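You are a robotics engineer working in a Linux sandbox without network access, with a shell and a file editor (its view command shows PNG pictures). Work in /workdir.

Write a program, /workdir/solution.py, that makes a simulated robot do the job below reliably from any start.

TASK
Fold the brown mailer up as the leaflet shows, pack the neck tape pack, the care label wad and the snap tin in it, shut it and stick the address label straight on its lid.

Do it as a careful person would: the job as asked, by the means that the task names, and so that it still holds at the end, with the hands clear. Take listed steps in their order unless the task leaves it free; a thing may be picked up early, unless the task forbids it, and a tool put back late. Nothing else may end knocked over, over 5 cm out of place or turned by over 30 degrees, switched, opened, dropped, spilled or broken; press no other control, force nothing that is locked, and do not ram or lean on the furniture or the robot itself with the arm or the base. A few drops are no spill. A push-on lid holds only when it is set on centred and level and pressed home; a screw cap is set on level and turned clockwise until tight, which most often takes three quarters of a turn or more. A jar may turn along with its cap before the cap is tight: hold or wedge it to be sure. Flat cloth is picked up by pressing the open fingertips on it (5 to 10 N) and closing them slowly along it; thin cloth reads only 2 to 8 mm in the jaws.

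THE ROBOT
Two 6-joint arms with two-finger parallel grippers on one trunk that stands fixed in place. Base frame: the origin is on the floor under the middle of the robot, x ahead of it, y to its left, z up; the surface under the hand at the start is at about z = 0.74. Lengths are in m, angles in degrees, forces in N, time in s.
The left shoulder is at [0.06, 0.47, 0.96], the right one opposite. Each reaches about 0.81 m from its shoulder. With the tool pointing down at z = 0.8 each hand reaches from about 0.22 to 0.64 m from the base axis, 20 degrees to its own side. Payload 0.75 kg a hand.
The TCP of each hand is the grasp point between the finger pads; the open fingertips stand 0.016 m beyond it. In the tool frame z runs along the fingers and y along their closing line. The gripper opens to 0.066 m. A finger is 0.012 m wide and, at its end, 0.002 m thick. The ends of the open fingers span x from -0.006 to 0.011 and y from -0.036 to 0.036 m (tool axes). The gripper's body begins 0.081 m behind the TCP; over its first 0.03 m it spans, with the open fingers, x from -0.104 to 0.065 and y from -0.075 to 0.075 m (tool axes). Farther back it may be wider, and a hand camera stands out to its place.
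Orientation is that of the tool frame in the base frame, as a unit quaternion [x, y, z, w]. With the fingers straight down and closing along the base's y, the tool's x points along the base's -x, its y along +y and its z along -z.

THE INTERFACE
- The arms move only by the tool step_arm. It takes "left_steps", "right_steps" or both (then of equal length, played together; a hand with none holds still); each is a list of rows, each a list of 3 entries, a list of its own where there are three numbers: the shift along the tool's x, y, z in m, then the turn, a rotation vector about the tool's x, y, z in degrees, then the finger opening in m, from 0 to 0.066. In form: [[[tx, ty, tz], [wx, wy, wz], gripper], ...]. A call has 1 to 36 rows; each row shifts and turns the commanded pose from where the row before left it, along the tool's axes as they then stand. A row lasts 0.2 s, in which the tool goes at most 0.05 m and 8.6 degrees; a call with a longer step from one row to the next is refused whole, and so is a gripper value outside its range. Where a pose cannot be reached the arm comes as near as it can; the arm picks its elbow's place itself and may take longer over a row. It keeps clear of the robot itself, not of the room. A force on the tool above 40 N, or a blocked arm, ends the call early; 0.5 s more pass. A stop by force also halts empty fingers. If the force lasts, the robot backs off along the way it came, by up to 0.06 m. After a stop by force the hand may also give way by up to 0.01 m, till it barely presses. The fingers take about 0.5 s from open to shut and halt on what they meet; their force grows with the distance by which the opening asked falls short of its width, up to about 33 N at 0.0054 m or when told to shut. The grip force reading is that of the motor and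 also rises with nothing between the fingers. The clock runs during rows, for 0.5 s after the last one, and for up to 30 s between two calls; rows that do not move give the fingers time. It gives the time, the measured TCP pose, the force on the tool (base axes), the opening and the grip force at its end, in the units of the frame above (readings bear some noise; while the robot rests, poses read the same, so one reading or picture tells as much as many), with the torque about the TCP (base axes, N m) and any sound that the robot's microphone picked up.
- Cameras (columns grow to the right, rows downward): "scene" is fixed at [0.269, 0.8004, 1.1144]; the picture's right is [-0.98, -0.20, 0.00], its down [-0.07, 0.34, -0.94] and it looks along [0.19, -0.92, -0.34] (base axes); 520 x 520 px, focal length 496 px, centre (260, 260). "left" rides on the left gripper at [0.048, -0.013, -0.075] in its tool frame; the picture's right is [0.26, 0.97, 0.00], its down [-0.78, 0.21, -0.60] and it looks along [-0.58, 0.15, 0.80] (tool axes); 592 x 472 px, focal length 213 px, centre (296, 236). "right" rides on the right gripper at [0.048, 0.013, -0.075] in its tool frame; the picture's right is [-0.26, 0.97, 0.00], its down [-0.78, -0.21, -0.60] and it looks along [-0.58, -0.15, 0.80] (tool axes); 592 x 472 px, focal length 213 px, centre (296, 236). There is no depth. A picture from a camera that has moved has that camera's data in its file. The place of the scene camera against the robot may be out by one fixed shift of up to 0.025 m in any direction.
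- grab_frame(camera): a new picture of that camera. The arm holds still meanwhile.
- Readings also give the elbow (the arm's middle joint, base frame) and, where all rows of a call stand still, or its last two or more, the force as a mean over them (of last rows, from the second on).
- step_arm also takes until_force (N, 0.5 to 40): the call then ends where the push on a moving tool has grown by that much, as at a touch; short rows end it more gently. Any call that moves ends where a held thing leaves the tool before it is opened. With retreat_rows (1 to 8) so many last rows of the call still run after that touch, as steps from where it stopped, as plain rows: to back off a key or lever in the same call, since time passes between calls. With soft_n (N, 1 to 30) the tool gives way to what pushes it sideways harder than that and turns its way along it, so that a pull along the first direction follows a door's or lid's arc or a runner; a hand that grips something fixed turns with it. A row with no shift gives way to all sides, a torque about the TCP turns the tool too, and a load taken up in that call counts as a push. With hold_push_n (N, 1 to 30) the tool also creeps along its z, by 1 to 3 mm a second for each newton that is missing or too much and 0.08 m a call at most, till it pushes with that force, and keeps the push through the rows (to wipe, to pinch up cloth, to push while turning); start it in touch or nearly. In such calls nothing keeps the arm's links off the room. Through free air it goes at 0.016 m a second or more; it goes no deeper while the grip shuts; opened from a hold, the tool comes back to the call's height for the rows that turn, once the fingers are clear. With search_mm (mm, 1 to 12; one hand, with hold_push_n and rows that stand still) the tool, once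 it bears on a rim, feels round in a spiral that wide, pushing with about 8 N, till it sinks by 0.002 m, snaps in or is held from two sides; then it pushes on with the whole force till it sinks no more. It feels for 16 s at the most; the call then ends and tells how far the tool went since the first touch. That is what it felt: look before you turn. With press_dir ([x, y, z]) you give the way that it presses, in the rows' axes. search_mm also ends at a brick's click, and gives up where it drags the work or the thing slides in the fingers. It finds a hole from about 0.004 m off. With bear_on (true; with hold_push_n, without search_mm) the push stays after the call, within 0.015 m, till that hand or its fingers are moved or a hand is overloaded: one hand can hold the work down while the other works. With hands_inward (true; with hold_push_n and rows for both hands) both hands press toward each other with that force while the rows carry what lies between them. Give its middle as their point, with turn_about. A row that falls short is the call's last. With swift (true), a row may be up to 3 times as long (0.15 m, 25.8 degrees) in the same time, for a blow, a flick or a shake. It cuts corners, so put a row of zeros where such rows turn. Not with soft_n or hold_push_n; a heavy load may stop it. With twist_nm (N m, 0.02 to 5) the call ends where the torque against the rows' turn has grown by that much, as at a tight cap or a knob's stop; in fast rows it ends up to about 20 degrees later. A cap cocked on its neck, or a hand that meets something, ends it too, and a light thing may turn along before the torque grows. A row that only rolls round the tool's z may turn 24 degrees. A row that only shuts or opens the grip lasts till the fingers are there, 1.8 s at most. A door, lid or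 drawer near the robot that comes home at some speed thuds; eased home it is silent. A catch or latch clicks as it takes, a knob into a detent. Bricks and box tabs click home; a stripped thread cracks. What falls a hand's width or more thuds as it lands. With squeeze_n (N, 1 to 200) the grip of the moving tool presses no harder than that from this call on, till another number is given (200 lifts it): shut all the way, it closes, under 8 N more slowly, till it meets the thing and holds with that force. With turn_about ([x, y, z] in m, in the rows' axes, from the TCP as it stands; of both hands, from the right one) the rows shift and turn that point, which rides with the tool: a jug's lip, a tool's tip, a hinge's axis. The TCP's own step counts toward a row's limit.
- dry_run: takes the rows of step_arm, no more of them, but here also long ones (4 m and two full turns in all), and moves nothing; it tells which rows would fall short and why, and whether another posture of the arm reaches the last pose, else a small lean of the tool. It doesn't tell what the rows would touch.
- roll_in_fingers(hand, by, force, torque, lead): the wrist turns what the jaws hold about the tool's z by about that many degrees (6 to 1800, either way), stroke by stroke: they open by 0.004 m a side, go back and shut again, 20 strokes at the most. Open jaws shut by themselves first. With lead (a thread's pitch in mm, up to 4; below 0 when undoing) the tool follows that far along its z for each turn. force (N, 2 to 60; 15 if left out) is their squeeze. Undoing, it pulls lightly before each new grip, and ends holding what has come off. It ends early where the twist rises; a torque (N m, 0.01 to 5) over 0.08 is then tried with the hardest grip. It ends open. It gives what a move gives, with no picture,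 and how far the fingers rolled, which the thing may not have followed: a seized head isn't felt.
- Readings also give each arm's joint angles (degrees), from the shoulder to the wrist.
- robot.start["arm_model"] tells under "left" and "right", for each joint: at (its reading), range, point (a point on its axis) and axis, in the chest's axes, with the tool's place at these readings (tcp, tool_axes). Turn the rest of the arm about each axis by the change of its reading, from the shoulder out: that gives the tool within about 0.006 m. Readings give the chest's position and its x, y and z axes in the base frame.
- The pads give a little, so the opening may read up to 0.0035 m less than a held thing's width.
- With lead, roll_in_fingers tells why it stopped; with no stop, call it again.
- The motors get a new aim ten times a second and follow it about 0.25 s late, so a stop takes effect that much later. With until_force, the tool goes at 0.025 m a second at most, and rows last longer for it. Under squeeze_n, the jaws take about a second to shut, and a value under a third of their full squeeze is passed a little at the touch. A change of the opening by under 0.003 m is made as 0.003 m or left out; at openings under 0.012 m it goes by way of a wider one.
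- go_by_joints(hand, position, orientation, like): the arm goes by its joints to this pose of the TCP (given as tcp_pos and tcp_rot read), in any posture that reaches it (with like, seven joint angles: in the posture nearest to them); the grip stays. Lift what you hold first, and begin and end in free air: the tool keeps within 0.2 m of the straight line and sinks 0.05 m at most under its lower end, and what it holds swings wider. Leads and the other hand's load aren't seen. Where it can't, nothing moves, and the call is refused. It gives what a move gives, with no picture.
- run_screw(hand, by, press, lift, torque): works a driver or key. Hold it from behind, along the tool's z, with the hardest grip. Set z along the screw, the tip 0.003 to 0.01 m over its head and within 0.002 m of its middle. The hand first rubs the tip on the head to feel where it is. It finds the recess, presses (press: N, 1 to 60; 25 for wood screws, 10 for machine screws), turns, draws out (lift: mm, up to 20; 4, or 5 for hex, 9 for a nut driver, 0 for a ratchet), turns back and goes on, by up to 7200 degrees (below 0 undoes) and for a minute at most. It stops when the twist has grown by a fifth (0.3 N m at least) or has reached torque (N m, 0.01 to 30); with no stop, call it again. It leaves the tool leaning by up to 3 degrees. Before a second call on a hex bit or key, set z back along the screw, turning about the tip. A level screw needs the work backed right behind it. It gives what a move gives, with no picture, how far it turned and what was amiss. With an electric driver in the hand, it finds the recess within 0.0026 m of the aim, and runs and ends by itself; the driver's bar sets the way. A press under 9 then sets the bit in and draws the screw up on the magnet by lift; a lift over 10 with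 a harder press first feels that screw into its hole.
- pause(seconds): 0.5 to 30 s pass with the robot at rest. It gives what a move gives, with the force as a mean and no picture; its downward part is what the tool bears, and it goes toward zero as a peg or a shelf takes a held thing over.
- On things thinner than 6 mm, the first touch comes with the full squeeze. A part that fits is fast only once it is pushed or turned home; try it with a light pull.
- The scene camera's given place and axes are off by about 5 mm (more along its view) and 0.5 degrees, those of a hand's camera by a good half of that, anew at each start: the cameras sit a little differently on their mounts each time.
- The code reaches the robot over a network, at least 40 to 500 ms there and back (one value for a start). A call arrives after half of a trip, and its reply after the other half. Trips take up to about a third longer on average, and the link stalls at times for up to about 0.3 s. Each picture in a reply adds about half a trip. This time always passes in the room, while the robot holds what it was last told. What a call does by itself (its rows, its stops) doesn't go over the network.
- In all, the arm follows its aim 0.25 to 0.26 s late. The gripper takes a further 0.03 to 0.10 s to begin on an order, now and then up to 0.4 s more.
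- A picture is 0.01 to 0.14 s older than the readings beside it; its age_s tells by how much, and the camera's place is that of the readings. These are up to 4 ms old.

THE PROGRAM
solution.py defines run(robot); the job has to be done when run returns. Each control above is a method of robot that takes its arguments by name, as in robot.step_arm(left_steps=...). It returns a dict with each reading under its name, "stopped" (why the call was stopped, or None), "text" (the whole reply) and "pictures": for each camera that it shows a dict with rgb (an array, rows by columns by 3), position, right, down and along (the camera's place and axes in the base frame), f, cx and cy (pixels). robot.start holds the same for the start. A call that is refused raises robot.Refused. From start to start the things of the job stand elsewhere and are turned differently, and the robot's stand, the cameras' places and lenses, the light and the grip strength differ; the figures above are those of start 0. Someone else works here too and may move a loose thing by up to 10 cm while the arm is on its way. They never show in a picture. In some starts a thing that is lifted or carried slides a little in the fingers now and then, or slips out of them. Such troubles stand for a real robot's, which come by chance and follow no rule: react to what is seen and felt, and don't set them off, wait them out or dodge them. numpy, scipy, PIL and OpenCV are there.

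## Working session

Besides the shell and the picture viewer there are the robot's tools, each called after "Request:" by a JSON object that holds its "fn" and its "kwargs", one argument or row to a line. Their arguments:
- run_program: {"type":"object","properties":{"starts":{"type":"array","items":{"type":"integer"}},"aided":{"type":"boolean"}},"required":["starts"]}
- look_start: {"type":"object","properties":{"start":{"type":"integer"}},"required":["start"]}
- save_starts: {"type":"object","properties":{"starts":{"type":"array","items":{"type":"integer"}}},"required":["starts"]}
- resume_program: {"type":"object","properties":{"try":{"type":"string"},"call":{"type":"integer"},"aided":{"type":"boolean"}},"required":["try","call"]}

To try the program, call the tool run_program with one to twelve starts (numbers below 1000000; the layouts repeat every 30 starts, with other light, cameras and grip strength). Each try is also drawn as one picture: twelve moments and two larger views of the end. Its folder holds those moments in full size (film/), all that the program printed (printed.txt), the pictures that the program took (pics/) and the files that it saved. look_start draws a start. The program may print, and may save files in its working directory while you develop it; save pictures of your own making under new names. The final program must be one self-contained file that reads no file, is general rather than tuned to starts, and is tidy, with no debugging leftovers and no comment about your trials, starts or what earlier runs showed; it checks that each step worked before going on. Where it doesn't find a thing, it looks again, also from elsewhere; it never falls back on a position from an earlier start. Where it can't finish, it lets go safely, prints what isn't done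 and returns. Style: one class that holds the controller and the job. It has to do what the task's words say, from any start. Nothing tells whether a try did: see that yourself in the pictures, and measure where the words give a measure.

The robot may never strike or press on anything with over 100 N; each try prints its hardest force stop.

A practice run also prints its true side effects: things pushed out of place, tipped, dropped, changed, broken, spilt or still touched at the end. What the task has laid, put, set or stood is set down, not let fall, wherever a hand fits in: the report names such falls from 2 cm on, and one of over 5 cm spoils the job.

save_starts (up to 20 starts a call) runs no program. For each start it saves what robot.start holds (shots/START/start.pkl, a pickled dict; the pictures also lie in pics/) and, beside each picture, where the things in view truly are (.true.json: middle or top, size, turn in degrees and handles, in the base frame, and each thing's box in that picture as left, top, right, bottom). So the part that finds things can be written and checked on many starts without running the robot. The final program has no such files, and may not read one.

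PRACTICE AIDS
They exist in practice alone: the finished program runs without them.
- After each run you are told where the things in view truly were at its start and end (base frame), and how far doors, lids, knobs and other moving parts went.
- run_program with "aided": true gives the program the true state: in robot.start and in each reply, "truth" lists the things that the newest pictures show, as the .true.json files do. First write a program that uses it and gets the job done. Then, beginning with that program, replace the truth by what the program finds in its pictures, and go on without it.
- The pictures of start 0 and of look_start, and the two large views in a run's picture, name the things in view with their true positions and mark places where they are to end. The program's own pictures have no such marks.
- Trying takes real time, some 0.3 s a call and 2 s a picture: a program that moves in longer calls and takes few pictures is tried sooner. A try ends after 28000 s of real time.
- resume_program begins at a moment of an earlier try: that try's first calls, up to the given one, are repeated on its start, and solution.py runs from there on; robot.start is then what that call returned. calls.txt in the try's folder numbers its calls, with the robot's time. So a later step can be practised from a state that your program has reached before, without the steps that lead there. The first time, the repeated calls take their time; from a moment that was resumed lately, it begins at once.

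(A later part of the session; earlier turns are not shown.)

```bash
cd /workdir && cat src/a_head.py src/b1_arm.py
```

```text
"""Folds a roll-end mailer, packs it, shuts it and labels it.

Lengths are in metres and angles in degrees. The box frame has its origin under
the middle of the mailer's floor, u toward the lid, v to the left and w up.
"""
import re
from collections import namedtuple

import cv2
import numpy as np
from scipy.ndimage import map_coordinates
from scipy.spatial import cKDTree
from scipy.spatial.transform import Rotation

HANDS = ("left", "right")
SIDE = {"left": 1, "right": -1}
OTHER = {"left": "right", "right": "left"}
UP = np.array([0.0, 0.0, 1.0])
DOWN = np.diag([-1.0, 1.0, -1.0])
TABLE = 0.74
PLINTH = (0.184, 0.86)  # the robot's plinth: below this height the hands keep ahead of this x
OPEN = 0.066
ROW_TIME = 0.2
NEAR = 0.02  # a camera sees nothing nearer than this

# The arm: links, joint ranges, stiffness (N m a degree) and where the fingertips end.
UPPER_ARM = np.array([0.06, 0.0, 0.3])
FOREARM = 0.3
HAND = 0.1997
TIP = 0.016
RANGES = np.array([[-173, 173], [-102, 68], [14, 176], [-173, 173], [-103, 124], [-173, 173]])
STIFFNESS = np.radians([130.0, 190.0, 230.0, 30.0, 60.0, 20.0])

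# Spread of an arm's unknowns: joint zeros, joint give, joint play, camera shift and turn, foot shift and tilt.
ARM_SPREAD = np.array([1.0, 0.6, 0.6, 2.0, 2.0, 2.5] + [0.03, 0.08, 0.3, 0.3] + [0.1, 0.1]
                      + [0.0025] * 3 + [0.25] * 3 + [0.001] * 3 + [0.15] * 2)

CARD = 0.003
Aim = namedtuple("Aim", "p turn gap push", defaults=(None, (0.0, 0.0, 0.0)))
Panel = namedtuple("Panel", "parent hinge out outline")


def rot(vector):
    """Rotation matrix of a rotation vector in degrees."""
    return cv2.Rodrigues(np.radians(np.asarray(vector, float)))[0]


def rotvec(matrix):
    return Rotation.from_matrix(matrix).as_rotvec(degrees=True)


def rx(angle):
    return rot([angle, 0, 0])


def ry(angle):
    return rot([0, angle, 0])


def rz(angle):
    return rot([0, 0, angle])


def unit(vector):
    vector = np.asarray(vector, float)
    return vector / (np.linalg.norm(vector, axis=-1, keepdims=True) + 1e-12)


def wrap(angle, period=360.0):
    return (angle + period / 2) % period - period / 2


def facing(heading, lean=0.0, roll=0.0):
    """Tool axes: fingers down and leant toward the heading; without roll the camera is on the lower side."""
    return rz(heading) @ ry(-lean) @ DOWN @ rz(roll)


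def pointing(along, camera):
    """Tool axes from the way the fingers point and the side the camera is on."""
    z = unit(along)
    x = unit(camera - z * np.dot(camera, z))
    return np.column_stack([x, np.cross(z, x), z])


def pose(point, turn, gap=0.0, push=(0, 0, 0), finger=0):
    """An aim from millimetres: for the point between the fingertips, or for the tip of one finger (1 or -1)."""
    return Aim((np.array(point) - finger * turn[:, 1] * gap / 2) / 1000, turn, gap / 1000, np.array(push, float))


def moved(aim, turn, shift):
    return Aim(turn @ aim.p + shift, turn @ aim.turn, aim.gap, turn @ aim.push)


def pushing(aim, *force):
    return aim._replace(push=np.array(force, float))


def shifted(aim, shift):
    return aim._replace(p=aim.p + shift)


def drawn_back(aim, distance):
    return aim._replace(p=aim.p - aim.turn[:, 2] * distance, push=np.zeros(3))


def sin(angle):
    return np.sin(np.radians(angle))


def cos(angle):
    return np.cos(np.radians(angle))


def mailer_panels():
    """The blank as it lies flat: each panel's parent, hinge, way out from the hinge and outline (mm)."""
    def mirrored(half):
        return half + [(u, -v) for u, v in half[::-1]]

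    panels = {
        "floor": (None, (0, 0), (1, 0), mirrored([(-56.6, 93.2), (56.6, 93.2)])),
        "front": ("floor", (-56.6, 0), (-1, 0),
                  mirrored([(-109.3, 0.1), (-112.3, 7.3), (-119.6, 10.3), (-119.6, 90), (-56.6, 90)])),
        "back": ("floor", (56.6, 0), (1, 0), mirrored([(56.6, 90), (119.6, 90)])),
        "lid": ("back", (119.6, 0), (1, 0), mirrored([(119.6, 82.3), (229, 82.3)])),
        "tuck": ("lid", (229, 0), (1, 0), mirrored([(229, 77.6), (268.7, 77.6), (281.4, 72.3), (286.7, 59.6)])),
    }
    ear = [(59.7, 90), (59.7, 139.7), (62.7, 142.7), (101.8, 142.7), (116.8, 115.9), (116.8, 90)]
    inner = [(53.9, 163.2), (51, 224.7), (39, 224.7), (38, 227.5), (20, 227.5), (19, 224.7)]
    wing = [(122, 81.6), (126.5, 98.3), (136, 111.6), (149, 122.8), (166, 136.3), (204.2, 136.3), (223.1, 83),
            (223.1, 81.6)]
    sided = {
        "front ear": ("front", 90, [(-u, v) for u, v in ear]),
        "back ear": ("back", 90, ear),
        "outer": ("floor", 93.2, [(-58.1, 93.2), (-58.1, 156.3), (58.1, 156.3), (58.1, 93.2)]),
        "top": ("outer", 156.3, [(-53.9, 156.3), (-53.9, 163.2), (53.9, 163.2), (53.9, 156.3)]),
        "inner": ("top", 163.2, inner + [(-u, v) for u, v in inner[::-1]]),
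        "wing": ("lid", 81.6, wing),
    }
    for hand, side in SIDE.items():
        for name, (parent, hinge, outline) in sided.items():
            parent = f"{hand} {parent}" if parent in sided else parent
            panels[f"{hand} {name}"] = (parent, (0, side * hinge), (0, side), [(u, side * v) for u, v in outline])
    return {name: Panel(parent, np.array([*hinge, 500 * CARD]) / 1000, np.array([*out, 0.0]), np.array(outline) / 1000)
            for name, (parent, hinge, out, outline) in panels.items()}


def block(xs, ys, behind, step=15):
    """Points all over a block of the gripper (mm; tool axes, from the fingertips)."""
    spans = [np.linspace(a, b, max(2, round((b - a) / step) + 1)) for a, b in (xs, ys, behind)]
    return np.stack(np.meshgrid(*spans), -1).reshape(-1, 3) * (0.001, 0.001, -0.001)


def finger_edges():
    """Points along the four edges of the finger on the +y side (tool axes, from its tip)."""
    behind = np.r_[0:56:4, 60:90:8]
    width = np.interp(behind, (0, 14, 40, 55, 70), (7, 8.5, 21, 28, 24))
    faces = (behind / 16, np.interp(behind, (0, 40, 55), (2.5, 21, 25)))
    return np.vstack([np.c_[2 + side * width, face, -behind] for side in (-1, 1) for face in faces]) / 1000


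FINGER = finger_edges()
GRIPPER_BODY = np.vstack([block((-30, 30), (-75, 75), (97, 112)), block((-35, 30), (-30, 30), (125, 230), 30),
                          block((-110, -50), (-25, 25), (112, 150), 20), block((45, 65), (-25, 25), (83, 105), 20)])
PANELS = mailer_panels()
SLOTS = [np.array([(17.5, 84.6), (41.5, 84.6), (41.5, 89.3), (17.5, 89.3)]) * (su, sv) / 1000
         for su in (1, -1) for sv in (1, -1)]
LID_PINCH = pose((170, 66, 1.5), pointing((-sin(33), -cos(33), 0), np.array([1.0, 0, 0])))
FRONT_PINCH = pose((-100, 40, 1.5), pointing((cos(12), -sin(12), 0), np.array([0, 1.0, 0])))


class Setback(Exception):
    """A step did not work and could not be mended."""


class MailerJob:
    def __init__(self, robot):
        self.robot = robot
        self.reading = robot.start
        self.shoulder = {h: np.array(robot.start["arm_model"][h]["point"][1]) + robot.start["chest position"]
                         for h in HANDS}
        self.errors = {h: np.zeros(len(ARM_SPREAD)) for h in HANDS}
        self.mount, self.command, self.aim, self.planned = {}, {}, {}, {}
        self.slack = {h: np.zeros(6) for h in HANDS}
        self.trim = {h: np.zeros((2, 6)) for h in HANDS}
        for h in HANDS:
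            p, turn = self.read_pose(h)
            picture = robot.start["pictures"][h]
            self.mount[h] = (turn.T @ (picture["position"] - p), turn.T @ self.given_axes(picture))
            self.take_over(h, OPEN)
        self.box = np.zeros(3)
        self.angles = dict.fromkeys(PANELS, 0.0)
        self.scene_pose = None
        self.prepare_model()

    # ---------------------------------------------------------------- kinematics

    def chain(self, hand, q):
        """Joint axes, points on them, and the TCP's place and axes for these joint angles."""
        s, shoulder = -SIDE[hand], self.shoulder[hand]
        waist = rz(s * q[0])
        upper = waist @ ry(q[1])
        fore = upper @ ry(q[2])
        elbow = shoulder + upper @ UPPER_ARM
        wrist = elbow + fore[:, 2] * FOREARM
        pitch = fore @ rz(s * q[3]) @ ry(q[4])
        turn = pitch @ rz(s * q[5])
        axes = np.array([s * UP, upper[:, 1], upper[:, 1], s * fore[:, 2], pitch[:, 1], s * turn[:, 2]])
        return axes, np.array([shoulder, shoulder, elbow, wrist, wrist, wrist]), wrist + turn[:, 2] * HAND, turn

    def solve(self, hand, p, turn, near=None):
        """Joint angles that put the TCP there, or None where it is too far."""
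        s = -SIDE[hand]
        wrist = p - turn[:, 2] * HAND - self.shoulder[hand]
        upper, offset = np.linalg.norm(UPPER_ARM), np.arctan2(UPPER_ARM[0], UPPER_ARM[2])
        cosine = (wrist @ wrist - upper ** 2 - FOREARM ** 2) / (2 * upper * FOREARM)
        if abs(cosine) > 1:
            return None
        bend = np.arccos(cosine)
        lean = np.arctan2(np.hypot(*wrist[:2]), wrist[2]) - np.arctan2(FOREARM * np.sin(bend), upper + FOREARM * cosine)
        waist, q1, q2 = np.degrees([np.arctan2(wrist[1], wrist[0]), lean - offset, bend + offset])
        m = (rz(waist) @ ry(q1 + q2)).T @ turn
        a, b, c = np.degrees([np.arctan2(m[1, 2], m[0, 2]), np.arccos(np.clip(m[2, 2], -1, 1)),
                              np.arctan2(m[2, 1], -m[2, 0])])
        ways = [np.array([s * waist, q1, q2, s * a, b, s * c]),
                np.array([s * waist, q1, q2, wrap(s * a + 180), -b, wrap(s * c + 180)])]
        return ways[0] if near is None else min(ways, key=lambda q: abs(wrap(q - near)).sum())

    def load(self, hand, q):
        """The torque that the arm's own weight puts on each joint."""
        axes, points, _, turn = self.chain(hand, q)
        masses = ((1, 0.8, 0.25 * points[1] + 0.75 * points[2]), (2, 0.75, (points[2] + points[3]) / 2),
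                  (4, 0.75, points[3] + 0.085 * turn[:, 2]))
        torque = np.zeros(6)
        for last, mass, middle in masses:
            arm = middle - points
            torque[:last + 1] += (9.8 * mass * (arm[:, 0] * axes[:, 1] - arm[:, 1] * axes[:, 0]))[:last + 1]
        return torque

    def joint_errors(self, hand, q, errors):
        torque = self.load(hand, q)
        shift = errors[:6].copy()
        shift[1:5] += errors[6:10] * torque[1:5]
        shift[3:5] += errors[10:12] * np.tanh(torque[3:5] / 0.05)
        return shift

    def true_pose(self, hand, q, errors=None):
        """Where the TCP truly is at these joint readings."""
        errors = self.errors[hand] if errors is None else errors
        p, turn = self.chain(hand, q + self.joint_errors(hand, q, errors))[2:]
        tilt = rot([*errors[21:23], 0])
        return self.shoulder[hand] + errors[18:21] + tilt @ (p - self.shoulder[hand]), tilt @ turn

    def joints_for(self, hand, tip, turn, near=None):
        """The joint readings at which the fingertips truly stand there, or None out of reach."""
        errors = self.errors[hand]
        back = rot([*errors[21:23], 0]).T
        p = self.shoulder[hand] + back @ (tip - TIP * turn[:, 2] - self.shoulder[hand] - errors[18:21])
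        q = self.solve(hand, p, back @ turn, near)
        if q is None:
            return None
        q = q - self.joint_errors(hand, q, errors)
        return q if np.all((q > RANGES[:, 0]) & (q < RANGES[:, 1])) else None

    def read_pose(self, hand):
        turn = Rotation.from_quat(self.reading[f"{hand}_tcp_rot"]).as_matrix()
        return np.array(self.reading[f"{hand}_tcp_pos"]), turn

    def joints(self, hand):
        coarse = np.delete(self.reading[f"{hand}_joint angles"], 2)
        fine = self.solve(hand, *self.read_pose(hand), coarse)
        return coarse if fine is None or abs(fine - coarse).max() > 1 else (fine + coarse) / 2

    def tip(self, hand):
        """The true place of the fingertips and the tool's axes."""
        p, turn = self.true_pose(hand, self.joints(hand))
        return p + TIP * turn[:, 2], turn

    # ---------------------------------------------------------------- motion

    def send(self, rows, **options):
        self.reading = self.robot.step_arm(**{f"{hand}_steps": steps for hand, steps in rows.items()}, **options)
        self.clicks += self.reading["text"].count("click")

    def take_over(self, hand, gap):
        """Carries on from the measured pose, which is what the robot commands after a stop."""
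        self.command[hand] = self.read_pose(hand)
        self.aim[hand] = Aim(*self.tip(hand), gap)
        self.planned[hand] = self.joints(hand)

    def jump(self, hand, tip, turn):
        """Goes by the joints to a pose in free air, which also pins down the commanded pose."""
        q = self.joints_for(hand, tip, turn)
        p, axes = self.chain(hand, q)[2:]
        self.reading = self.robot.go_by_joints(hand=hand, position=p.tolist(), like=np.insert(q, 2, 0).tolist(),
                                               orientation=Rotation.from_matrix(axes).as_quat().tolist())
        self.take_over(hand, self.aim[hand].gap)
        if not self.reading["stopped"]:
            self.command[hand] = (p, axes)

    def lead(self, hand, q, slack):
        """How far the command has to lead each joint against its friction and sag."""
        torque = self.load(hand, q)
        friction = np.array([0.19, 0.5 + 0.08 * abs(torque[1]), 0.45, 0.18, 0.27, 0.17])
        sag = np.array([0, 0.2, 0.17, 0, 0.1, 0]) + np.array([0, 0.17, 0, 0.8, 0.55, 0]) * torque
        share = (slack + 1) / 2
        return slack * friction - sag + (1 - share) * self.trim[hand][0] + share * self.trim[hand][1]

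    def give(self, hand, q, aim):
        """How far the command has to lie beyond each joint for the fingertips to push as the aim asks."""
        axes, points = self.chain(hand, q)[:2]
        return np.cross(axes, aim.p - points) @ np.asarray(aim.push) / STIFFNESS

    def rows_to(self, hand, aims):
        """Rows of step_arm that take the hand through these aims, one row each."""
        poses, q, slack = [], self.planned[hand], self.slack[hand]
        wanted = q + self.give(hand, q, self.aim[hand])
        for aim in aims:
            before, q = q, self.joints_for(hand, aim.p, aim.turn, q)
            if q is None or abs(q - before).max() > 60:
                raise Setback(f"the {hand} hand cannot reach {np.round(aim.p, 3)}")
            before, wanted = wanted, q + self.give(hand, q, aim)
            slack = np.clip(slack + (wanted - before) / 0.08, -1, 1)
            poses.append((*self.chain(hand, wanted + self.lead(hand, q, slack))[2:], aim.gap))
        rows, (p, turn) = [], self.command[hand]
        for goal, axes, gap in poses:
            shift, spin = turn.T @ (goal - p), rotvec(turn.T @ axes)
            scale = max(1.0, np.linalg.norm(shift) / 0.049, np.linalg.norm(spin) / 8.5)
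            rows.append([(shift / scale).tolist(), (spin / scale).tolist(), float(gap)])
            p, turn = p + turn @ shift / scale, turn @ rot(spin / scale)
        return rows, (p, turn), q, slack

    def move(self, paths, speed=0.12, spin=35.0, wait=0, free=True, carrying=False, **options):
        """Takes the hands through their aims together, in straight lines. Returns False after a stop.

        Springy card between the fingers can look like a lost load, so that only counts when carrying."""
        paths = {h: [path] if isinstance(path, Aim) else list(path) for h, path in paths.items()}
        steps, last = {h: [] for h in paths}, {h: self.aim[h] for h in paths}
        for i in range(max(map(len, paths.values()))):
            goals = {h: path[min(i, len(path) - 1)] for h, path in paths.items()}
            turns = {h: rotvec(last[h].turn.T @ goals[h].turn) for h in paths}
            count = max(max(np.linalg.norm(goals[h].p - last[h].p) / speed, np.linalg.norm(turns[h]) / spin)
                        for h in paths)
            count = max(1, int(np.ceil(count / ROW_TIME - 1e-6)))
            for h, goal in goals.items():
                a, gap = last[h], last[h].gap if goal.gap is None else goal.gap
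                steps[h] += [Aim(a.p + (goal.p - a.p) * t, a.turn @ rot(turns[h] * t), gap,
                                 np.add(a.push, np.subtract(goal.push, a.push) * t))
                             for t in np.arange(1, count + 1) / count]
                last[h] = steps[h][-1]
        for h in paths:
            steps[h] += [last[h]] * wait
            self.rows_to(h, steps[h][::2] + steps[h][-1:])
        first = 0
        while first < max(map(len, steps.values())):
            plans = {h: self.rows_to(h, steps[h][first:first + 36]) for h in paths}
            self.send({h: plan[0] for h, plan in plans.items()}, **options)
            for h, (rows, self.command[h], self.planned[h], self.slack[h]) in plans.items():
                self.aim[h] = steps[h][first + len(rows) - 1]
            if not self.reading["stopped"]:
                first += 36
                continue
            self.after_stop(paths)
            row = re.search(r"row (\d+).*left the tool", self.reading["stopped"])
            if carrying or not row:
                return False
            first = min(first + int(row[1]), max(map(len, steps.values())) - 1)
        if free:
            for h in paths:
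                self.learn_friction(h, 0.4)
        return True

    def after_stop(self, hands):
        for h in hands:
            self.take_over(h, self.aim[h].gap)

    def learn_friction(self, hand, gain):
        miss = self.planned[hand] - self.joints(hand)
        for row, way in enumerate((-1, 1)):
            driven = self.slack[hand] * way > 0.99
            self.trim[hand][row] = np.clip(self.trim[hand][row] + gain * miss * driven, -1.0, 1.0)

    def settle(self, *hands, within=0.0012, tries=3):
        """Nudges the joints until the fingertips stand at their aims."""
        for _ in range(tries):
            off = [h for h in hands if np.linalg.norm(self.tip(h)[0] - self.aim[h].p) > within]
            if not off:
                return
            for h in off:
                self.learn_friction(h, 0.5)
                self.planned[h] = self.joints(h)
            self.move({h: self.aim[h] for h in off}, wait=1)

    def relax(self, hand):
        """Takes the lead against friction out of the command, so that the joints do not creep."""
        self.slack[hand] = np.zeros(6)
        rows, self.command[hand] = self.rows_to(hand, [self.aim[hand]])[:2]
        self.send({hand: rows})

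    def grip(self, hand, gap, wait=2, **options):
        """Works the fingers alone and returns the opening that they reach (both in millimetres)."""
        gap = gap / 1000
        self.aim[hand] = self.aim[hand]._replace(gap=gap)
        self.send({hand: [[[0, 0, 0], [0, 0, 0], gap]] * wait}, **options)
        if self.reading["stopped"]:
            self.after_stop([hand])
        return 1000 * self.reading[f"{hand}_finger_gap"]
```

```bash
cd /workdir && cat src/b2_room.py src/d_job.py src/f_lid.py dev.py wrap.py mock.py
```

```text
    # ---------------------------------------------------------------- clearances

    def placed(self, aim, side, box=None):
        """An aim in the room, from one in the box frame that is written for work on the left side."""
        box, mirror = self.box if box is None else box, np.diag([1, side, 1])
        return moved(Aim(mirror @ aim.p, mirror @ aim.turn @ mirror, aim.gap, mirror @ aim.push), rz(box[2]), (*box[:2], TABLE))

    def play(self, hand, *aims, **options):
        """Takes a hand through aims in the box frame; they are written for the left hand and mirrored for the right."""
        return self.move({hand: [self.placed(aim, SIDE[hand]) for aim in aims]}, **options)

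    def play_both(self, left, right, **options):
        return self.move({h: [self.placed(aim, SIDE[h]) for aim in aims] for h, aims in zip(HANDS, (left, right))},
                         **options)

    def press_on(self, hand, aim, force=14, above=0.06):
        """Brings the fingers down on flat card and leaves them pressing. Returns the aim that they press at."""
        aim = shifted(aim, UP * (CARD - self.hull(aim, FINGER)[:, 2].min()))
        self.reach(hand, drawn_back(aim, above))
        self.play(hand, shifted(aim, UP * 0.004), speed=0.08)
        self.play(hand, pushing(aim, 0, 0, -force), speed=0.02, free=False, wait=1)
        self.relax(hand)
        return pushing(aim, 0, 0, -force)

    def let_up(self, *hands, back=0.06):
        self.move({h: pushing(shifted(self.aim[h], UP * 0.006), 0, 0, 0) for h in hands}, speed=0.02, free=False)
        self.move({h: drawn_back(self.aim[h], back) for h in hands})

    def riding(self, aim, panel, angles):
        """Where an aim on the flat blank goes with its panel."""
        return moved(aim, *self.folded(angles)[panel])

    def on_panel(self, hand, panel):
        """The aim on the flat blank that the hand has now, if it rides with this panel."""
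        turn, shift = self.folded(self.angles, self.box)[panel]
        return self.placed(moved(self.aim[hand], turn.T, -turn.T @ shift - UP * TABLE), SIDE[hand], np.zeros(3))

    @staticmethod
    def hull(aim, fingers=FINGER[FINGER[:, 2] < -0.025], body=GRIPPER_BODY):
        """Points on the gripper's hull, all but the ends of the fingers."""
        fingers = fingers + (0, aim.gap / 2, 0)
        return aim.p + np.vstack([fingers, fingers * (1, -1, 1), body]) @ aim.turn.T

    def touching(self, aim, panel, angles, inside=False):
        """The aim, moved square to a panel until the fingers just touch its outer (or inner) face."""
        turn, shift = self.folded(angles)[panel]
        flat = (self.hull(aim, FINGER, np.zeros((0, 3))) - shift) @ turn
        cells = np.clip(flat[:, :2] * 2000 + (300.5, 500.5), 0, 999).astype(int)
        heights = flat[self.cover[cells[:, 0], cells[:, 1]] == list(PANELS).index(panel) + 1, 2]
        return shifted(aim, turn[:, 2] * (CARD - heights.min() if inside else -heights.max()))

    def card_points(self, angles, box=None):
        """Points all over the mailer when it is folded so."""
        return self.place_points(self.folded(angles, box), *self.face)

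    def comfort(self, hand, aim):
        """How far, in degrees, the arm stays from its joint stops and awkward postures at this aim."""
        q = self.joints_for(hand, aim.p, aim.turn)
        hull = self.hull(aim)
        if q is None or hull[hull[:, 2] < PLINTH[1], 0].min(initial=1) < PLINTH[0] or hull[:, 2].min() < TABLE + 0.006:
            return -1.0
        if self.obstacles.query(hull, distance_upper_bound=0.02)[0].min() < 0.015:
            return -2.0
        return min((q - RANGES[:, 0]).min(), (RANGES[:, 1] - q).min(), q[2] - 25, q[4] - 8)

    def travel(self, hand, goal):
        """Goes to an aim in free air by turning the joints, swerving toward the resting place as far as needed."""
        rest = self.rest_aim(hand)
        first, last, home = self.planned[hand], *(self.joints_for(hand, aim.p, aim.turn) for aim in (goal, rest))
        if last is None:
            raise Setback(f"the {hand} hand cannot reach {np.round(goal.p, 3)}")
        things = cKDTree(np.vstack([self.card_points(self.angles, self.box), self.obstacles.data,
                                    self.hull(self.aim[OTHER[hand]])]))

        def room(aim):
            hull = self.hull(aim, FINGER[::3])
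            return min(things.query(hull, distance_upper_bound=0.04)[0].min(), 0.03, hull[:, 2].min() - TABLE,
                       np.maximum(hull[:, 0] - PLINTH[0], hull[:, 2] - PLINTH[1]).min() + 0.02)

        routes = []
        for pull in (0.0, 0.2, 0.4, 0.7, 1.0):
            corners = [first, *(q + pull * (home - q) * (1, 1, 1, 1, 1, 0.5) for q in (first, last)), last]
            aims = []
            for a, b in zip(corners, corners[1:]):
                for q in np.linspace(a, b, int(np.ceil(max(abs(b - a) / (4, 4, 5, 7, 7, 7.5)))) + 1)[1:]:
                    p, turn = self.true_pose(hand, q)
                    aims.append(Aim(p + TIP * turn[:, 2], turn, goal.gap))
            routes.append((min(map(room, aims + [goal])), -pull, aims + [goal]))
            if routes[-1][0] > min(room(goal), room(self.aim[hand])) - 0.003:
                break
        return self.move({hand: max(routes, key=lambda route: route[:2])[2]}, speed=0.24, spin=42)

    def reach(self, hand, aim):
        return self.travel(hand, self.placed(aim, SIDE[hand]))
    # ---------------------------------------------------------------- the job

    def facing(self, hand, heading, lean=0.0, roll=0.0):
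        """Tool axes: fingers down and leant toward the heading, the camera on the side they lean away from."""
        return rz(heading) @ ry(-lean) @ DOWN @ rz(roll)

    def rest_aim(self, hand):
        return Aim(np.array([0.33, SIDE[hand] * 0.36, 0.98]), facing(-SIDE[hand] * 40), OPEN)

    def survey(self):
        """Finds the blank, and uses its known shape to learn where the hands and cameras truly are."""
        for h in sorted(HANDS, key=lambda h: -SIDE[h] * self.aim[h].p[1]):
            self.jump(h, np.array([0.33, SIDE[h] * 0.2, 1.0]), self.facing(h, -SIDE[h] * 25, -8))
        self.move({h: self.aim[h]._replace(gap=0.0) for h in HANDS}, wait=2)
        views = [self.look(h) for h in HANDS]
        if not self.find_blank(views):
            raise Setback("the mailer was not found")
        self.move({h: self.rest_aim(h) for h in HANDS}, speed=0.2)
        scene = self.look("scene")
        sightings = []
        for h in HANDS:
            s = SIDE[h]
            for u, v, w, heading, lean, roll in ((0.10, 0.05, 0.20, 30, 0, 0), (0.09, -0.02, 0.11, 50, 25, 0),
                                                 (0.04, 0.04, 0.07, 60, 12, 70), (0.02, 0.10, 0.10, 60, -5, 20),
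                                                 (0.0, 0.06, 0.08, 60, 10, -45), (0.08, 0.13, 0.06, 50, 15, 80),
                                                 (-0.03, 0.10, 0.13, 70, 20, -20)):
                tip = self.to_room((u, s * v, w))
                for extra in (0, 8, 16, 24, 32):
                    turn = self.facing(h, -s * heading, lean + extra, s * -roll)
                    q = self.joints_for(h, tip, turn)
                    if q is not None and q[2] > 25 and q[1] < 62:
                        self.move({h: Aim(tip, turn)}, speed=0.18, spin=40, wait=1)
                        view = self.look(h)
                        if self.sight_on_blank(view, (0.01, 3.0)):
                            sightings.append(view)
                        break
            self.move({h: [Aim(self.aim[h].p * (1, 1, 0) + (0, 0, 0.93), self.aim[h].turn), self.rest_aim(h)]}, speed=0.2)
        misfits = self.calibrate(sightings)
        print(len(sightings), np.round(misfits, 1))
        self.sightings = sightings
        self.scene0 = scene


    # ---------------------------------------------------------------- lid flaps and shutting

    def bend_flap(self, hand, flap, spot, skews, camera, angle):
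        """Pinches a flap of the lid and turns it inward; it springs back to a good half of the angle."""
        name = flap if flap == "tuck" else f"{hand} {flap}"

        def hold(fold, gap=0.0):
            skew = np.interp(fold, (0, 110), skews)
            turn = pointing((-sin(skew), -cos(skew), 0), camera * np.array([-cos(skew), sin(skew), 0]))
            panel = name.replace("right", "left")
            return self.riding(pose((*spot, 1.5), turn, gap), panel, {**self.angles, panel: fold})

        start = hold(self.angles[name], 40)
        self.reach(hand, drawn_back(start, 0.05))
        self.play(hand, start, speed=0.08)
        if not self.pinch(hand):
            return False
        self.play(hand, *map(hold, np.linspace(self.angles[name], angle, 7)), speed=0.06, free=False, wait=10)
        self.snap(name, hand)  #D
        self.angles[name] = 0.56 * angle
        self.play(hand, *map(hold, np.linspace(angle, self.angles[name], 4)), speed=0.06, free=False)
        self.grip(hand, 24)
        self.move({hand: drawn_back(self.aim[hand], 0.05)})
        return True

    def crimp_wing(self, hand, angle):
        """Pushes a wing over and squeezes it against the lid, with one finger behind the lid."""
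        def squeeze(fold, radius=40.0, play=0.0):
            v, w = 81.6 + radius * cos(fold) + 1.5 * sin(fold), 1.5 + radius * sin(fold) - 1.5 * cos(fold)
            turn = pointing((-sin(20), -cos(20), 0), np.array([-1.0, 0, 0]))
            return self.riding(pose((186, v + 2, w), turn, w + play, finger=np.sign(turn[2, 1])), "lid", self.angles)

        start = squeeze(self.angles[f"{hand} wing"] - 22, play=22)
        self.reach(hand, drawn_back(start, 0.03))
        self.play(hand, start, *[squeeze(fold, play=12) for fold in np.linspace(self.angles[f"{hand} wing"], 118, 5)],
                  speed=0.05, free=False)
        self.snap("pushed", hand)  #D
        self.play(hand, *map(squeeze, np.linspace(122, angle, 6)), speed=0.02, free=False, wait=2)
        self.say("crimp", self.reading[f"{hand}_finger_gap"], self.aim[hand].gap)  #D
        self.wait(10)
        self.snap("crimped", hand)  #D
        self.play(hand, *[squeeze(fold, play=8) for fold in (150, 135, 120, 100, 80)], speed=0.05, free=False)
        self.move({hand: drawn_back(self.aim[hand], 0.04)})
        self.angles[f"{hand} wing"] = 0.595 * angle

    def pin_wall(self, hand):
        """Presses on top of a side wall from outside, clear of the wing that is to slide in beside it."""
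        aim = pose((12, 89.5, 66.5), facing(-90, 38, -90), 0)
        self.reach(hand, drawn_back(aim, 0.05))
        self.play(hand, shifted(aim, UP * 0.006), speed=0.06)
        self.settle(hand)
        self.play(hand, aim, pushing(aim, 0, 0, -15), speed=0.02, free=False, wait=1)
        self.relax(hand)

    def shut_lid(self, hand):
        """Draws the lid forward, then nips lid and tuck flap so that the flap dips in behind the front wall."""
        def on(panel, u, lid, tuck=0.0):
            return 1000 * self.riding(pose((u, 34, 0), DOWN), panel, {"back": 90, "lid": lid, "tuck": tuck}).p

        def finger(spot, far, lean, gap):
            turn = ry(-lean) @ facing(-90, 4)
            return pose(spot, turn, gap, finger=far * np.sign(turn[0, 1]))

        def draw(lid):
            return finger(on("lid", 211, lid) + (np.interp(lid, (0, 45), (10, 2)), 0, 0), -1, 0, 20)

        def nip(lid, tuck, force=0.0):
            chord = on("lid", 187, lid) - on("tuck", 266, lid, tuck)
            lean = max(-10, np.degrees(np.arctan2(chord[2], chord[0])))
            aim = finger(on("tuck", 266, lid, tuck), -1, lean, min(66, np.linalg.norm(chord)))
            return pushing(aim, *aim.turn[:, 2] * force)

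        def shut(lid, lean=0):
            return pushing(finger(on("lid", 187, lid), 1, lean, 62), 0, 0, -3)

        behind = draw(self.angles["lid"] - 8)
        self.reach(hand, drawn_back(behind, 0.085))
        self.play(hand, behind, speed=0.08)
        self.play(hand, *map(draw, np.linspace(self.angles["lid"], 52, 9)), speed=0.06, free=False, wait=10)
        self.snap("drawn", hand)  #D
        tuck = self.angles["tuck"]
        self.play(hand, draw(38), draw(24), shifted(draw(24), UP * 0.04), shifted(nip(24, tuck), UP * 0.02), speed=0.08)
        self.snap("over", hand, "scene")  #D
        for stage in ([nip(24, tuck), nip(35, tuck + 8, 1), nip(44, 80, 2)], [nip(47, 95, 3), nip(50, 108, 4), nip(52, 119, 5)],
                      [nip(58, 119, 5), nip(65, 115, 5)], [shut(68, 15), shut(80, 8)], [shut(90), pushing(shut(90), 0, 0, -10)]):
            self.play(hand, *stage, speed=0.04, free=False, wait=2)
            self.snap("shutting", hand, "scene"); self.say("aim", 1000 * self.to_box(self.aim[hand].p), self.aim[hand].gap, self.reading[f"{hand}_finger_gap"])  #D

import pickle as _pk, time as _time, os as _os
np.set_printoptions(linewidth=220, suppress=True, precision=1)
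class Spy:
    strict=True
    def __init__(s, robot):
        s.r=robot; s.start=robot.start; s.Refused=robot.Refused; s.n=0; s.truth={}; s.last=robot.start; s.note(robot.start); s.pics=0; s.job=None
    def note(s, r):
        for t in r.get('truth') or []: s.truth[t['name'].replace('brown mailer ','')]=dict(t,n=s.n)
    def __getattr__(s, name):
        f=getattr(s.r,name)
        def g(**k):
            r=f(**k); s.n+=1; s.note(r); s.last=r
            if r.get('stopped'):
                say('  STOP',s.n,name,r['stopped'][:110])
                if s.strict and 'left the tool' not in r['stopped']: raise SystemExit
            for line in r['text'].split('\n'):
                if not line.startswith(('time_s','left_','right_','chest','left joints','right joints','taken','stopped','stops so far')): say('  text',s.n,line[:160])
            return r
        return g
_out=open('out.txt','w')
def say(*a):
    import builtins; builtins.print(*a,file=_out,flush=True)
print=say
SHORT={'front wall':'F','back wall':'B','lid':'L','tuck flap':'T','left front ear':'lfe','left back ear':'lbe','right front ear':'rfe','right back ear':'rbe','left outer wall':'lo','left wall top':'lt','left inner wall':'li','right outer wall':'ro','right wall top':'rt','right inner wall':'ri','left lid wing':'lw','right lid wing':'rw'}
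LONG={'front wall':'front','back wall':'back','lid':'lid','tuck flap':'tuck','left outer wall':'left outer','left wall top':'left top','left inner wall':'left inner','right outer wall':'right outer','right wall top':'right top','right inner wall':'right inner','left lid wing':'left wing','right lid wing':'right wing'}
class Dev(MailerJob):
    quiet=[k for k in SHORT if "ear" in k or "outer" in k or "top" in k or "inner" in k]
    def __init__(s, robot, state=None):
        s.spy=Spy(robot); s.k=0; s.clicks=0
        if state is None: super().__init__(s.spy)
        else:
            d=_pk.load(open(state,'rb')); s.__dict__.update({k:Aim(*v[1:]) if isinstance(v,tuple) and isinstance(v[0],str) and v[0]=='Aim' else v for k,v in d['d'].items()}); s.aim={h:Aim(*a) for h,a in s.aim.items()}; s.spy.n=d['n']; s.spy.truth=d['truth']; s.robot=s.spy; s.prepare_model(); s.truth_obstacles()
    def mark(s, name):
        d={k:v for k,v in s.__dict__.items() if k not in('robot','spy','cover','edge','face','obstacles','k')}
        d['aim']={h:tuple(a) for h,a in s.aim.items()}
        d={k:('Aim',)+tuple(v) if isinstance(v,Aim) else v for k,v in d.items()}
        d['reading']={k:v for k,v in s.reading.items() if k!='pictures'}
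        _pk.dump(dict(d=d,n=s.spy.n,truth=s.spy.truth),open(f'{name}.pkl','wb')); say('MARK',name,'call',s.spy.n,'t',s.reading['time_s'])
    def tell(s, tag=''):
        T=s.spy.truth; m=T.get('brown mailer'); o=''
        if m: o+=f"box {m['centre']} {m['yaw']+90:.0f} t{m['tilt']} "
        o+=' '.join(f"{SHORT[k]}={t['now']:.0f}"+('' if t['n']==s.spy.n else '?') for k,t in sorted(T.items(),key=lambda kv:list(SHORT).index(kv[0]) if kv[0] in SHORT else 0) if k in SHORT and abs(t["now"])>0.7 and k not in s.quiet)
        say(f'[{s.spy.n}]',tag,o,'|',' '.join(f"{h[0]}{s.to_box(s.tip(h)[0])*1000} F{np.round(s.force(h)).astype(int)}" for h in HANDS if s.tip(h)[0][2]<0.96))
    def snap(s, tag, *cams):
        n0=s.spy.n; vs=[s.look(c) for c in cams or ('scene',)]; s.keep(vs,tag)
        for t in s.spy.truth.values():
            if t['n']>n0: t['n']=s.spy.n
        s.tell(tag); return vs
    def true_angles(s):
        for k,t in s.spy.truth.items():
            if k in SHORT: s.angles[LONG.get(k,k)]=t['now']
    def force(s,h): return np.array(s.reading[f'{h}_wrist_force'])
    def say(s,*a): say('   ',*a)
    def seen(s,views,names=()):
        s.keep(views,'see'); n0=s.spy.n-len(views)
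        for t in s.spy.truth.values():
            if t['n']>n0: t['n']=s.spy.n
        s.tell('see'); say('      fit',s.box*(1000,1000,1),{k:round(float(s.angles[k]),1) for k in names or ()})
        _pk.dump(([{k:v for k,v in w.items() if k not in('blue','brown','dark','card')} for w in views],s.box,dict(s.angles),dict(s.spy.truth)),open(f'view{s.spy.n}.pkl','wb'))
    def keep(s,views,tag):
        for v in views:
            s.k+=1; im=v['rgb'] if v['camera']=='scene' else v['rgb'][::-1,::-1]
            im=np.ascontiguousarray(im[...,::-1]); cv2.putText(im,f'{s.k} {tag} {s.spy.n}',(6,18),0,0.6,(0,255,255),2); cv2.imwrite(f's{s.k:03d}.png',im)
    def truth_obstacles(s):
        pts=[]
        for c,yaw,size in (((0.416,-0.287),-94,(120,118,75)),((0.355,-0.283),-94,(89,44,76)),((0.481,0.392),134,(110,190,26))):
            p=block((-size[0]/2,size[0]/2),(-size[1]/2,size[1]/2),(-size[2],0),8); pts.append(p@rz(yaw).T+(*c,TABLE))
        for z in np.arange(0,0.27,0.01): pts.append(np.c_[np.full(40,0.67+z*0.55),np.linspace(-0.2,0.2,40),np.full(40,TABLE+z)])
        s.obstacles=cKDTree(np.vstack(pts))
_run=run
def run(robot):
    import traceback
    try: _run(robot)
    except SystemExit: say('EXIT')
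    except Exception as e: say('ERROR',repr(e)[:200],' > '.join(f'{f.name}:{f.lineno}' for f in traceback.extract_tb(e.__traceback__)[1:]))
"""runs an experiment's motions without the robot: python3 mock.py eN.py"""
import sys,numpy as np
from off import load
g,_=load()
from scipy.spatial.transform import Rotation
from scipy.spatial import cKDTree
Dev=g['Dev']; Job=g['MailerJob']
SRC=g['SRC'].split('\n')
def where(st):
    st=[f for f in st if f.filename==sys.argv[1] or f.filename=='sol' and f.name not in('play','play_both','reach','travel','move','rows_to')]
    return '>'.join(f.name if f.filename=='sol' else str(f.lineno) for f in st)+(' `'+SRC[st[-1].lineno-1].strip()[:60]+'`' if st[-1].filename=='sol' else '')
class Mock(Dev):
    def __init__(s,robot,state=None):
        class R: start={}; Refused=Exception
        super().__init__(R(),state); s.robot=s; s.log=[]
    def step_arm(s,**k): return dict(s.reading,stopped=None,left_finger_gap=0.003,right_finger_gap=0.003)
    def pause(s,**k): return s.reading
    def joints(s,h): return s.planned[h]
    def rows_to(s,hand,aims):
        try: out=Job.rows_to(s,hand,aims)
        except g['Setback']:
            for a in aims:
                if s.joints_for(hand,a.p,a.turn) is None: print('  UNREACHABLE',hand,s.to_box(a.p)*1000,s.solve(hand,a.p-0.016*a.turn[:,2],a.turn)); break
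            raise
        s.log+=[(hand,a) for a in aims]; return out
    def move(s,paths,**k):
        s.log=[]; Job.move(s,paths,**k)
        import traceback; ln=where(traceback.extract_stack())
        for h in paths:
            A=[a for hh,a in s.log if hh==h]; H=np.vstack([s.hull(a) for a in A[::2]])
            q=np.array([s.joints_for(h,a.p,a.turn) for a in A[::2]]); R=g['RANGES']
            m=np.c_[np.minimum(q-R[:,0],R[:,1]-q),q[:,2]-25,q[:,4]-8].min(0)
            pl=np.maximum(H[:,0]-0.184,H[:,2]-0.86).min()*1000; ob=s.obstacles.query(H)[0].min()*1000; low=(H[:,2].min()-0.74)*1000
            ot=cKDTree(s.hull(s.aim[g['OTHER'][h]])).query(H)[0].min()*1000
            C=s.card_points(s.angles,s.box); Bd=np.vstack([a.p+g['GRIPPER_BODY']@a.turn.T for a in A[::2]]); dd,ii=cKDTree(C).query(Bd); nm=list(g['PANELS'])[s.face[1][ii[dd.argmin()]]]
            w=[f'{n}={v:.0f}' for n,v,lim in ((f'ease(j{m.argmin()})',m.min(),8),('plinth',pl,8),('obst',ob,15),('low',low,8),('other',ot,25),(nm,dd.min()*1000,15)) if v<lim]
            if w: print('  line',ln,h,*w)
        return True
    def look(s,c): return None
    def snap(s,*a): return []
    def tell(s,*a): pass
    def mark(s,*a): pass
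    def fit_mailer(s,*a,**k): return np.zeros(9)
    def scan_folds(s,*a,**k): pass
    def seen(s,*a): pass
    def agreement(s,v,angles,box): return -abs(angles.get('floor',0)-24)
g['Dev']=Mock; g['say']=lambda *a:None
exec(compile(open(sys.argv[1]).read(),sys.argv[1],'exec'),g)
try: g['run'](None); print('mock ok')
except g['Setback'] as e:
    import traceback; print('FAILED line',where(traceback.extract_tb(e.__traceback__)),e)
```

```bash
cd /workdir && cat src/e_fold.py
```

```text
    # ---------------------------------------------------------------- small skills

    def stand_by(self, hand):
        self.reach(hand, pose((-20, 190, 170), facing(-75, 42), 66))

    def glance(self, cameras, ranges=None, **options):
        """Looks with these cameras, and updates the mailer's place and the folds that have a range."""
        views = [self.look(camera) for camera in cameras]
        self.scan_folds(views, ranges or {})
        self.fit_mailer(views, list(ranges or {}), **{"radii": (20, 12, 6, 3, 2), **options})
        self.seen(views, ranges)  #D

    def observe(self, ranges=None):
        for hand in HANDS:
            self.stand_by(hand)
        self.glance(HANDS, ranges)

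    def wait(self, seconds):
        self.reading = self.robot.pause(seconds=seconds)

    def pinch(self, hand):
        """Shuts the fingers, and tells whether there is card between them."""
        gap = self.grip(hand, 0)
        self.say("pinch", hand, gap)  #D
        return 1.2 < gap < 6

    def hold_floor(self, hand, u=-20, v=25, gap=50):
        return self.press_on(hand, pose((u, v, 0), facing(-90, 22), gap))

    def drag(self, hand, goal):
        hold = self.hold_floor(hand)
        self.box = np.array(goal, float)
        self.play(hand, hold, speed=0.05, spin=12, free=False, wait=2)
        self.let_up(hand)

    def pry(self, hand, u, edge, hinge, turn, top):
        """Sets the outer fingertip on the table beside a flap, pushes into its edge and swings it up."""
        def at(v, w, inward=0.0, down=0.0, slope=0.0):
            return pose((u, v, w), turn, 40, (0, -inward * cos(slope), -inward * sin(slope) - down), finger=1)

        def arc(angle, inward=7.0, down=0.0, radius=edge - hinge - 1.2):
            return at(hinge + radius * cos(angle), table + radius * sin(angle), inward, down, angle)

        self.reach(hand, at(edge + 7, 45))
        self.glance([hand], radii=(10, 6, 3, 2))
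        self.play(hand, at(edge + 5, 7), speed=0.06)
        self.settle(hand)
        self.play(hand, at(edge + 5, 2), at(edge + 5, 2, down=8), speed=0.02, free=False, wait=1)
        tip, axes = self.tip(hand)
        table = 1000 * (tip[2] + SIDE[hand] * axes[2, 1] * 0.02 - TABLE)
        self.play(hand, arc(0, down=8), speed=0.02, free=False, wait=1)
        self.play(hand, arc(0, down=5), arc(0, down=2.5), arc(0), arc(3), *map(arc, np.linspace(10, top, 6)),
                  speed=0.05, free=False)
        self.play(hand, arc(top - 5, 0, 0, edge - hinge + 20), speed=0.05, free=False)

    def crease(self, hand, press, angle):
        """Bears down on a wall ever harder till it lies at the angle, and gives the crease time to set."""
        depth = self.placed(press(angle), SIDE[hand]).p[2]
        for force in range(8, 28, 2):
            self.play(hand, press(min(angle, 128 + 1.8 * force), force), speed=0.03, free=False, wait=5)
            self.say("crease", force, 1000 * (self.tip(hand)[0][2] - depth), self.force(hand))  #D
            if self.tip(hand)[0][2] < depth + 0.002:
                break
        self.play(hand, press(angle, force / 2), speed=0.03, free=False)
        self.wait(10)

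    # ---------------------------------------------------------------- front and back walls

    def lift_wing(self):
        self.press_on("right", pose((165, 30, 0), facing(-55, 33)), 15)
        self.pry("left", 183, 136.3, 81.6, ry(-8) @ facing(-90, 14, -90), 62)
        self.glance(["left"], {"left wing": (0, 45)})
        self.let_up("right")

    def on_lid(self, back, gap=0.0, **angles):
        """The left hand's pinch on the lid's edge, with the back wall at this angle."""
        return self.riding(self.lid_pinch._replace(gap=gap / 1000), "lid", {"back": back, **angles})

    def take_lid(self):
        """Slips a finger under the lifted wing, raises the lid on it and pinches the lid."""
        def fork(v, angle, lift=2, lean=52):
            return pose((56.6 + 113.4 * cos(angle), v, lift + 113.4 * sin(angle)), facing(-90, lean, 90 + 0.95 * angle),
                        40, finger=-1)

        self.lid_pinch = LID_PINCH
        self.hold_floor("right", -25)
        self.reach("left", fork(160, 0, 50, 40))
        self.play("left", fork(145, 0, 5, 40), speed=0.08)
        self.play("left", fork(108, 0, 5, 40), fork(100, 6, 3, 40), speed=0.05)
        self.play("left", fork(90, 13, lean=44), fork(76, 20), *[fork(64, a) for a in (28, 45, 60, 78)], speed=0.08)
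        self.angles.update({"back": 79, "lid": 7, "left wing": 20})
        self.glance(["right"])
        self.play("left", self.on_lid(64, 40), speed=0.05)
        held = self.pinch("left")
        self.angles.update({"back": 64, "lid": 0, "left wing": 4})
        self.let_up("right")
        return held

    def take_front(self):
        """Tips the blank up by its lid, so that the right hand can pinch the front wall."""
        self.stand_by("right")
        self.play("left", self.on_lid(82), self.on_lid(100), self.on_lid(120, lid=-8), pushing(self.on_lid(138, lid=-18), 0, 0, -5),
                  speed=0.08, wait=5, free=False)
        self.snap("138", "right")  #D
        self.play("left", self.on_lid(120, lid=-8, lift=5), self.on_lid(100, lift=12), self.on_lid(80, lift=20),
                  self.on_lid(60, lift=45), self.on_lid(48, lift=70), self.on_lid(36, lift=90), speed=0.1, wait=2)
        self.angles.update(back=61, floor=25, lift=90)
        self.reach("right", drawn_back(self.on_front(0, 66, slant=15), 0.06))
        views = [self.look(h) for h in HANDS]
        scores = {tilt: self.agreement(views, {**self.angles, "floor": tilt, "back": 36 + tilt}, self.box)
                  for tilt in range(0, 56, 3)}
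        tilt = max(scores, key=scores.get)
        self.angles.update(floor=tilt, back=36 + tilt)
        self.fit_mailer(views, ("floor", "back", "lift"), radii=(20, 12, 6, 3, 2))
        self.seen(views, ("floor", "back", "lift"))  #D
        self.lid_pinch = self.on_panel("left", "lid")
        aim = self.on_front(0, 66, slant=10)
        self.play("right", drawn_back(aim, 0.04), aim, speed=0.06)
        return self.pinch("right")

    def on_front(self, front, gap=0.0, slant=0.0, **angles):
        """The right hand's pinch on the front wall's edge."""
        angles = {**self.angles, **angles}
        aim, steeper = (self.riding(FRONT_PINCH, "front", {**angles, "front": front + more}) for more in (0, slant))
        return Aim(aim.p, steeper.turn, gap / 1000)

    def raise_front(self):
        """Lowers the blank while the front wall comes up, then presses that wall far over with the outer finger."""
        def press(angle, force=0.0):
            spot = self.riding(pose((-102, 40, 0), DOWN), "front", {"front": angle}).p * 1000
            turn = ry(np.interp(angle, (90, 105, 140), (0, 12, -5))) @ facing(-90, 12)
            return pose(spot, turn, 62, (0.25 * force, 0, -force), finger=-1)

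        tilt, back = self.angles["floor"], self.angles["back"]
        stages = [(25, 0.85 * tilt, 70), (45, 0.6 * tilt, 38), (65, 0.3 * tilt, 10), (90, 0, -1), (105, 0, -1)]
        self.play_both([self.on_lid(back, floor=t, lift=lift) for _, t, lift in stages],
                       [self.on_front(front, floor=t, lift=lift) for front, t, lift in stages], speed=0.06, free=False)
        self.angles.update(floor=0, lift=0)
        self.snap("105", "left", "right")  #D
        self.play("right", press(105), speed=0.06, free=False)
        self.play("right", press(115, 2), press(128, 4), press(141, 8), speed=0.04, free=False)
        self.crease("right", press, 161)
        self.snap("front deep", "right", "left")  #D
        self.play("right", *map(press, (140, 120, 100, 85, 75)), speed=0.06)
        self.move({"right": shifted(self.aim["right"], UP * 0.06)})
        self.angles.update({"front": 95, "left front ear": -35, "right front ear": -35})

    def crease_back(self):
        """Presses the back wall far over by the lid, which is left leaning back out of the way."""
        def press(back, force=0.0):
            return pushing(self.on_lid(back, lid=np.interp(back, (80, 100, 130, 165), (0, -7, -36, -62))), 0, 0, -force)

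        self.stand_by("right")
        self.play("left", press(80), press(100), press(115, 2), press(130, 5), press(141, 8), speed=0.06, free=False)
        self.crease("left", press, 165)
        self.snap("back deep", "right", "scene")  #D
        self.play("left", *[self.on_lid(b, lid=np.interp(b, (90, 165), (-30, -62)), lift=2) for b in (150, 135, 118, 104, 92)],
                  speed=0.08, free=False)
        self.grip("left", 40)
        self.move({"left": drawn_back(self.aim["left"], 0.08)})
        self.angles.update({"back": 90, "lid": -32, "left back ear": -35, "right back ear": -35})

    # ---------------------------------------------------------------- ears and side walls

    def fold_ear(self, hand, wall):
        """Pinches an ear, turns it far round and keeps it there, so that it springs back to about square."""
        way, name = (1 if wall == "back" else -1), f"left {wall} ear"

        def hold(angle, gap=0.0, stand=89.0):
            lean = np.interp(angle, (0, 35, 90, 140), (33, 22, 26, 14)) if way > 0 else 0.0
            turn = pointing((-way * cos(lean), -sin(lean), 0), np.array([0.0, way, 0.0]))
            return self.riding(pose((way * 95, 122, 1.5), turn, gap), name, {wall: stand, name: angle})

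        flat = hold(0, 44, min(self.angles[wall], 90))
        start = flat._replace(p=hold(self.angles[f"{hand} {wall} ear"], 0, self.angles[wall]).p)
        self.reach(hand, drawn_back(start, 0.05))
        self.play(hand, start, flat, speed=0.08)
        if not self.pinch(hand):
            return False
        self.play(hand, *map(hold, (0, 20, 40, 60, 80, 100, 120, 135, 146)), speed=0.06, free=False)
        self.wait(10)
        self.snap("ear", OTHER[hand], hand)  #D
        self.play(hand, *map(hold, (130, 110, 90)), pushing(hold(88, stand=92), 0, 0, -4), speed=0.06, free=False, wait=2)
        self.play(hand, hold(88, stand=92), free=False)
        self.grip(hand, 25)
        self.move({hand: drawn_back(self.aim[hand], 0.05)})
        self.angles[f"{hand} {wall} ear"] = 85
        return True

    def fold_ears(self, hand):
        self.stand_by(hand)
        self.press_on(OTHER[hand], pose((0, 165, 0), facing(-30, 8), 50))
        done = all(self.fold_ear(hand, wall) for wall in ("back", "front"))
        self.let_up(OTHER[hand], back=0.09)
        return done

    def raise_side(self, hand):
        """Pries the side flap off the table, pinches its end and carries it up."""
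        def fork(v, w):
            return pose((0, v, w), facing(-90, 40, -90), 40, finger=1)

        def carry(outer, curl, gap=0.0):
            aim = pose((0, 207, 1.5), rz(outer / 8) @ facing(-90, 90, -90), gap)
            return self.riding(aim, "left inner", {"left outer": outer, "left top": curl / 2, "left inner": curl / 2})

        self.pry(hand, 0, 224.7, 160, facing(-90, 14, -90), 60)
        self.glance([hand], {f"{hand} inner": (0, 45)})
        self.play(hand, fork(250, 40), fork(245, 6), speed=0.08)
        self.play(hand, fork(208, 8), fork(200, 20), fork(192, 35), carry(0, 52, 40), speed=0.05)
        if not self.pinch(hand):
            return False
        self.play(hand, *[carry(*stage) for stage in ((15, 45), (30, 38), (45, 30), (60, 22), (75, 14), (85, 8))],
                  speed=0.06, free=False, wait=5)
        self.snap("raised", OTHER[hand])  #D
        self.play(hand, carry(72, 16), carry(58, 24), speed=0.06, free=False)
        self.grip(hand, 50)
        self.move({hand: drawn_back(self.aim[hand], 0.06)})
        self.angles.update({f"{hand} outer": 49, f"{hand} top": 5, f"{hand} inner": 19})
        return True

    @staticmethod
    def leading(v, w, lean, gap=66):
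        return pose((-4, v, w), ry(np.interp(lean, (15, 33), (-12, 0))) @ facing(-90, lean, -90), gap, finger=-1)

    def rolling(self, curl, lean, radius=38):
        """The leading finger on the inner panel when that has come so far round, the other finger outside the wall."""
        v, w = 86.3 - radius * sin(curl) + 1.5 * cos(curl), 65.5 + radius * cos(curl) + 1.5 * sin(curl)
        gap = max((95.5 - v) / cos(lean), (94.7 - v) * cos(lean) - (66 - w) * (sin(lean) + 1 / 16))
        return self.leading(v, w, lean, min(66, gap))

    def start_roll(self, hand):
        """Pushes the raised flap upright and its end over the ears, down between the front and back walls."""
        self.play(hand, *[self.leading(*stage) for stage in ((195, 150, 30), (190, 88, 35), (170, 88, 35))], speed=0.1)
        self.play(hand, *[self.leading(*stage) for stage in ((135, 96, 35), (100, 100, 35), (69, 86, 35), (55, 76, 34))],
                  *[self.rolling(*stage) for stage in ((90, 33), (105, 29), (120, 25))], speed=0.06, free=False)
        self.angles.update({f"{hand} outer": 90, f"{hand} top": 70, f"{hand} inner": 50})

    def lock_side(self, hand):
        """Closes the roll. Leaning outward, the inner finger lifts the tabs over the floor; upright, it drops them."""
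        self.clicks = 0
        self.play(hand, self.rolling(135, 15, 48), self.rolling(150, 4, 52), speed=0.04, free=False)
        for lean in (-10, -15, -20):
            self.play(hand, self.rolling(158, lean + 3, 52), self.rolling(170, lean, 49), self.rolling(180, lean, 47),
                      speed=0.01, spin=10, free=False, wait=2)
            self.snap("lifted", OTHER[hand])  #D
            self.play(hand, self.rolling(180, 0, 48), speed=0.01, spin=10, free=False, wait=2)
            if self.clicks < 2 and self.grip(hand, 0, wait=5, squeeze_n=7) < 13:
                self.play(hand, pushing(self.rolling(180, 0, 54)._replace(gap=0.0), 0, 0, -10), speed=0.01, free=False, wait=2)
                self.play(hand, self.rolling(180, 0, 54)._replace(gap=0.0), free=False, squeeze_n=200)
            if self.clicks:
                self.angles.update({f"{hand} top": 85, f"{hand} inner": 95})
                return True
        return False

    def hold_wall(self, hand):
        """Clamps a finished side wall between the fingers."""
        astride = pose((-25, 90, 41), ry(-10) @ facing(-90, 0, 90), 36)
        self.reach(hand, drawn_back(astride, 0.065))
        self.play(hand, astride, speed=0.06)
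        self.settle(hand)
        gap = self.grip(hand, 0, squeeze_n=200)
        self.say("wall", hand, gap)  #D
        return 6.5 < gap < 11.5

    def slide(self, hands, goal):
        """Slides the mailer to a new place with the hands that are on it."""
        holds = {hand: self.on_panel(hand, "floor") for hand in hands}
        self.box = np.array(goal, float)
        self.move({hand: self.placed(hold, SIDE[hand]) for hand, hold in holds.items()}, speed=0.06, spin=15, free=False, wait=2)

    def leave_wall(self, hand):
        self.grip(hand, 34)
        self.move({hand: drawn_back(self.aim[hand], 0.075)})
```

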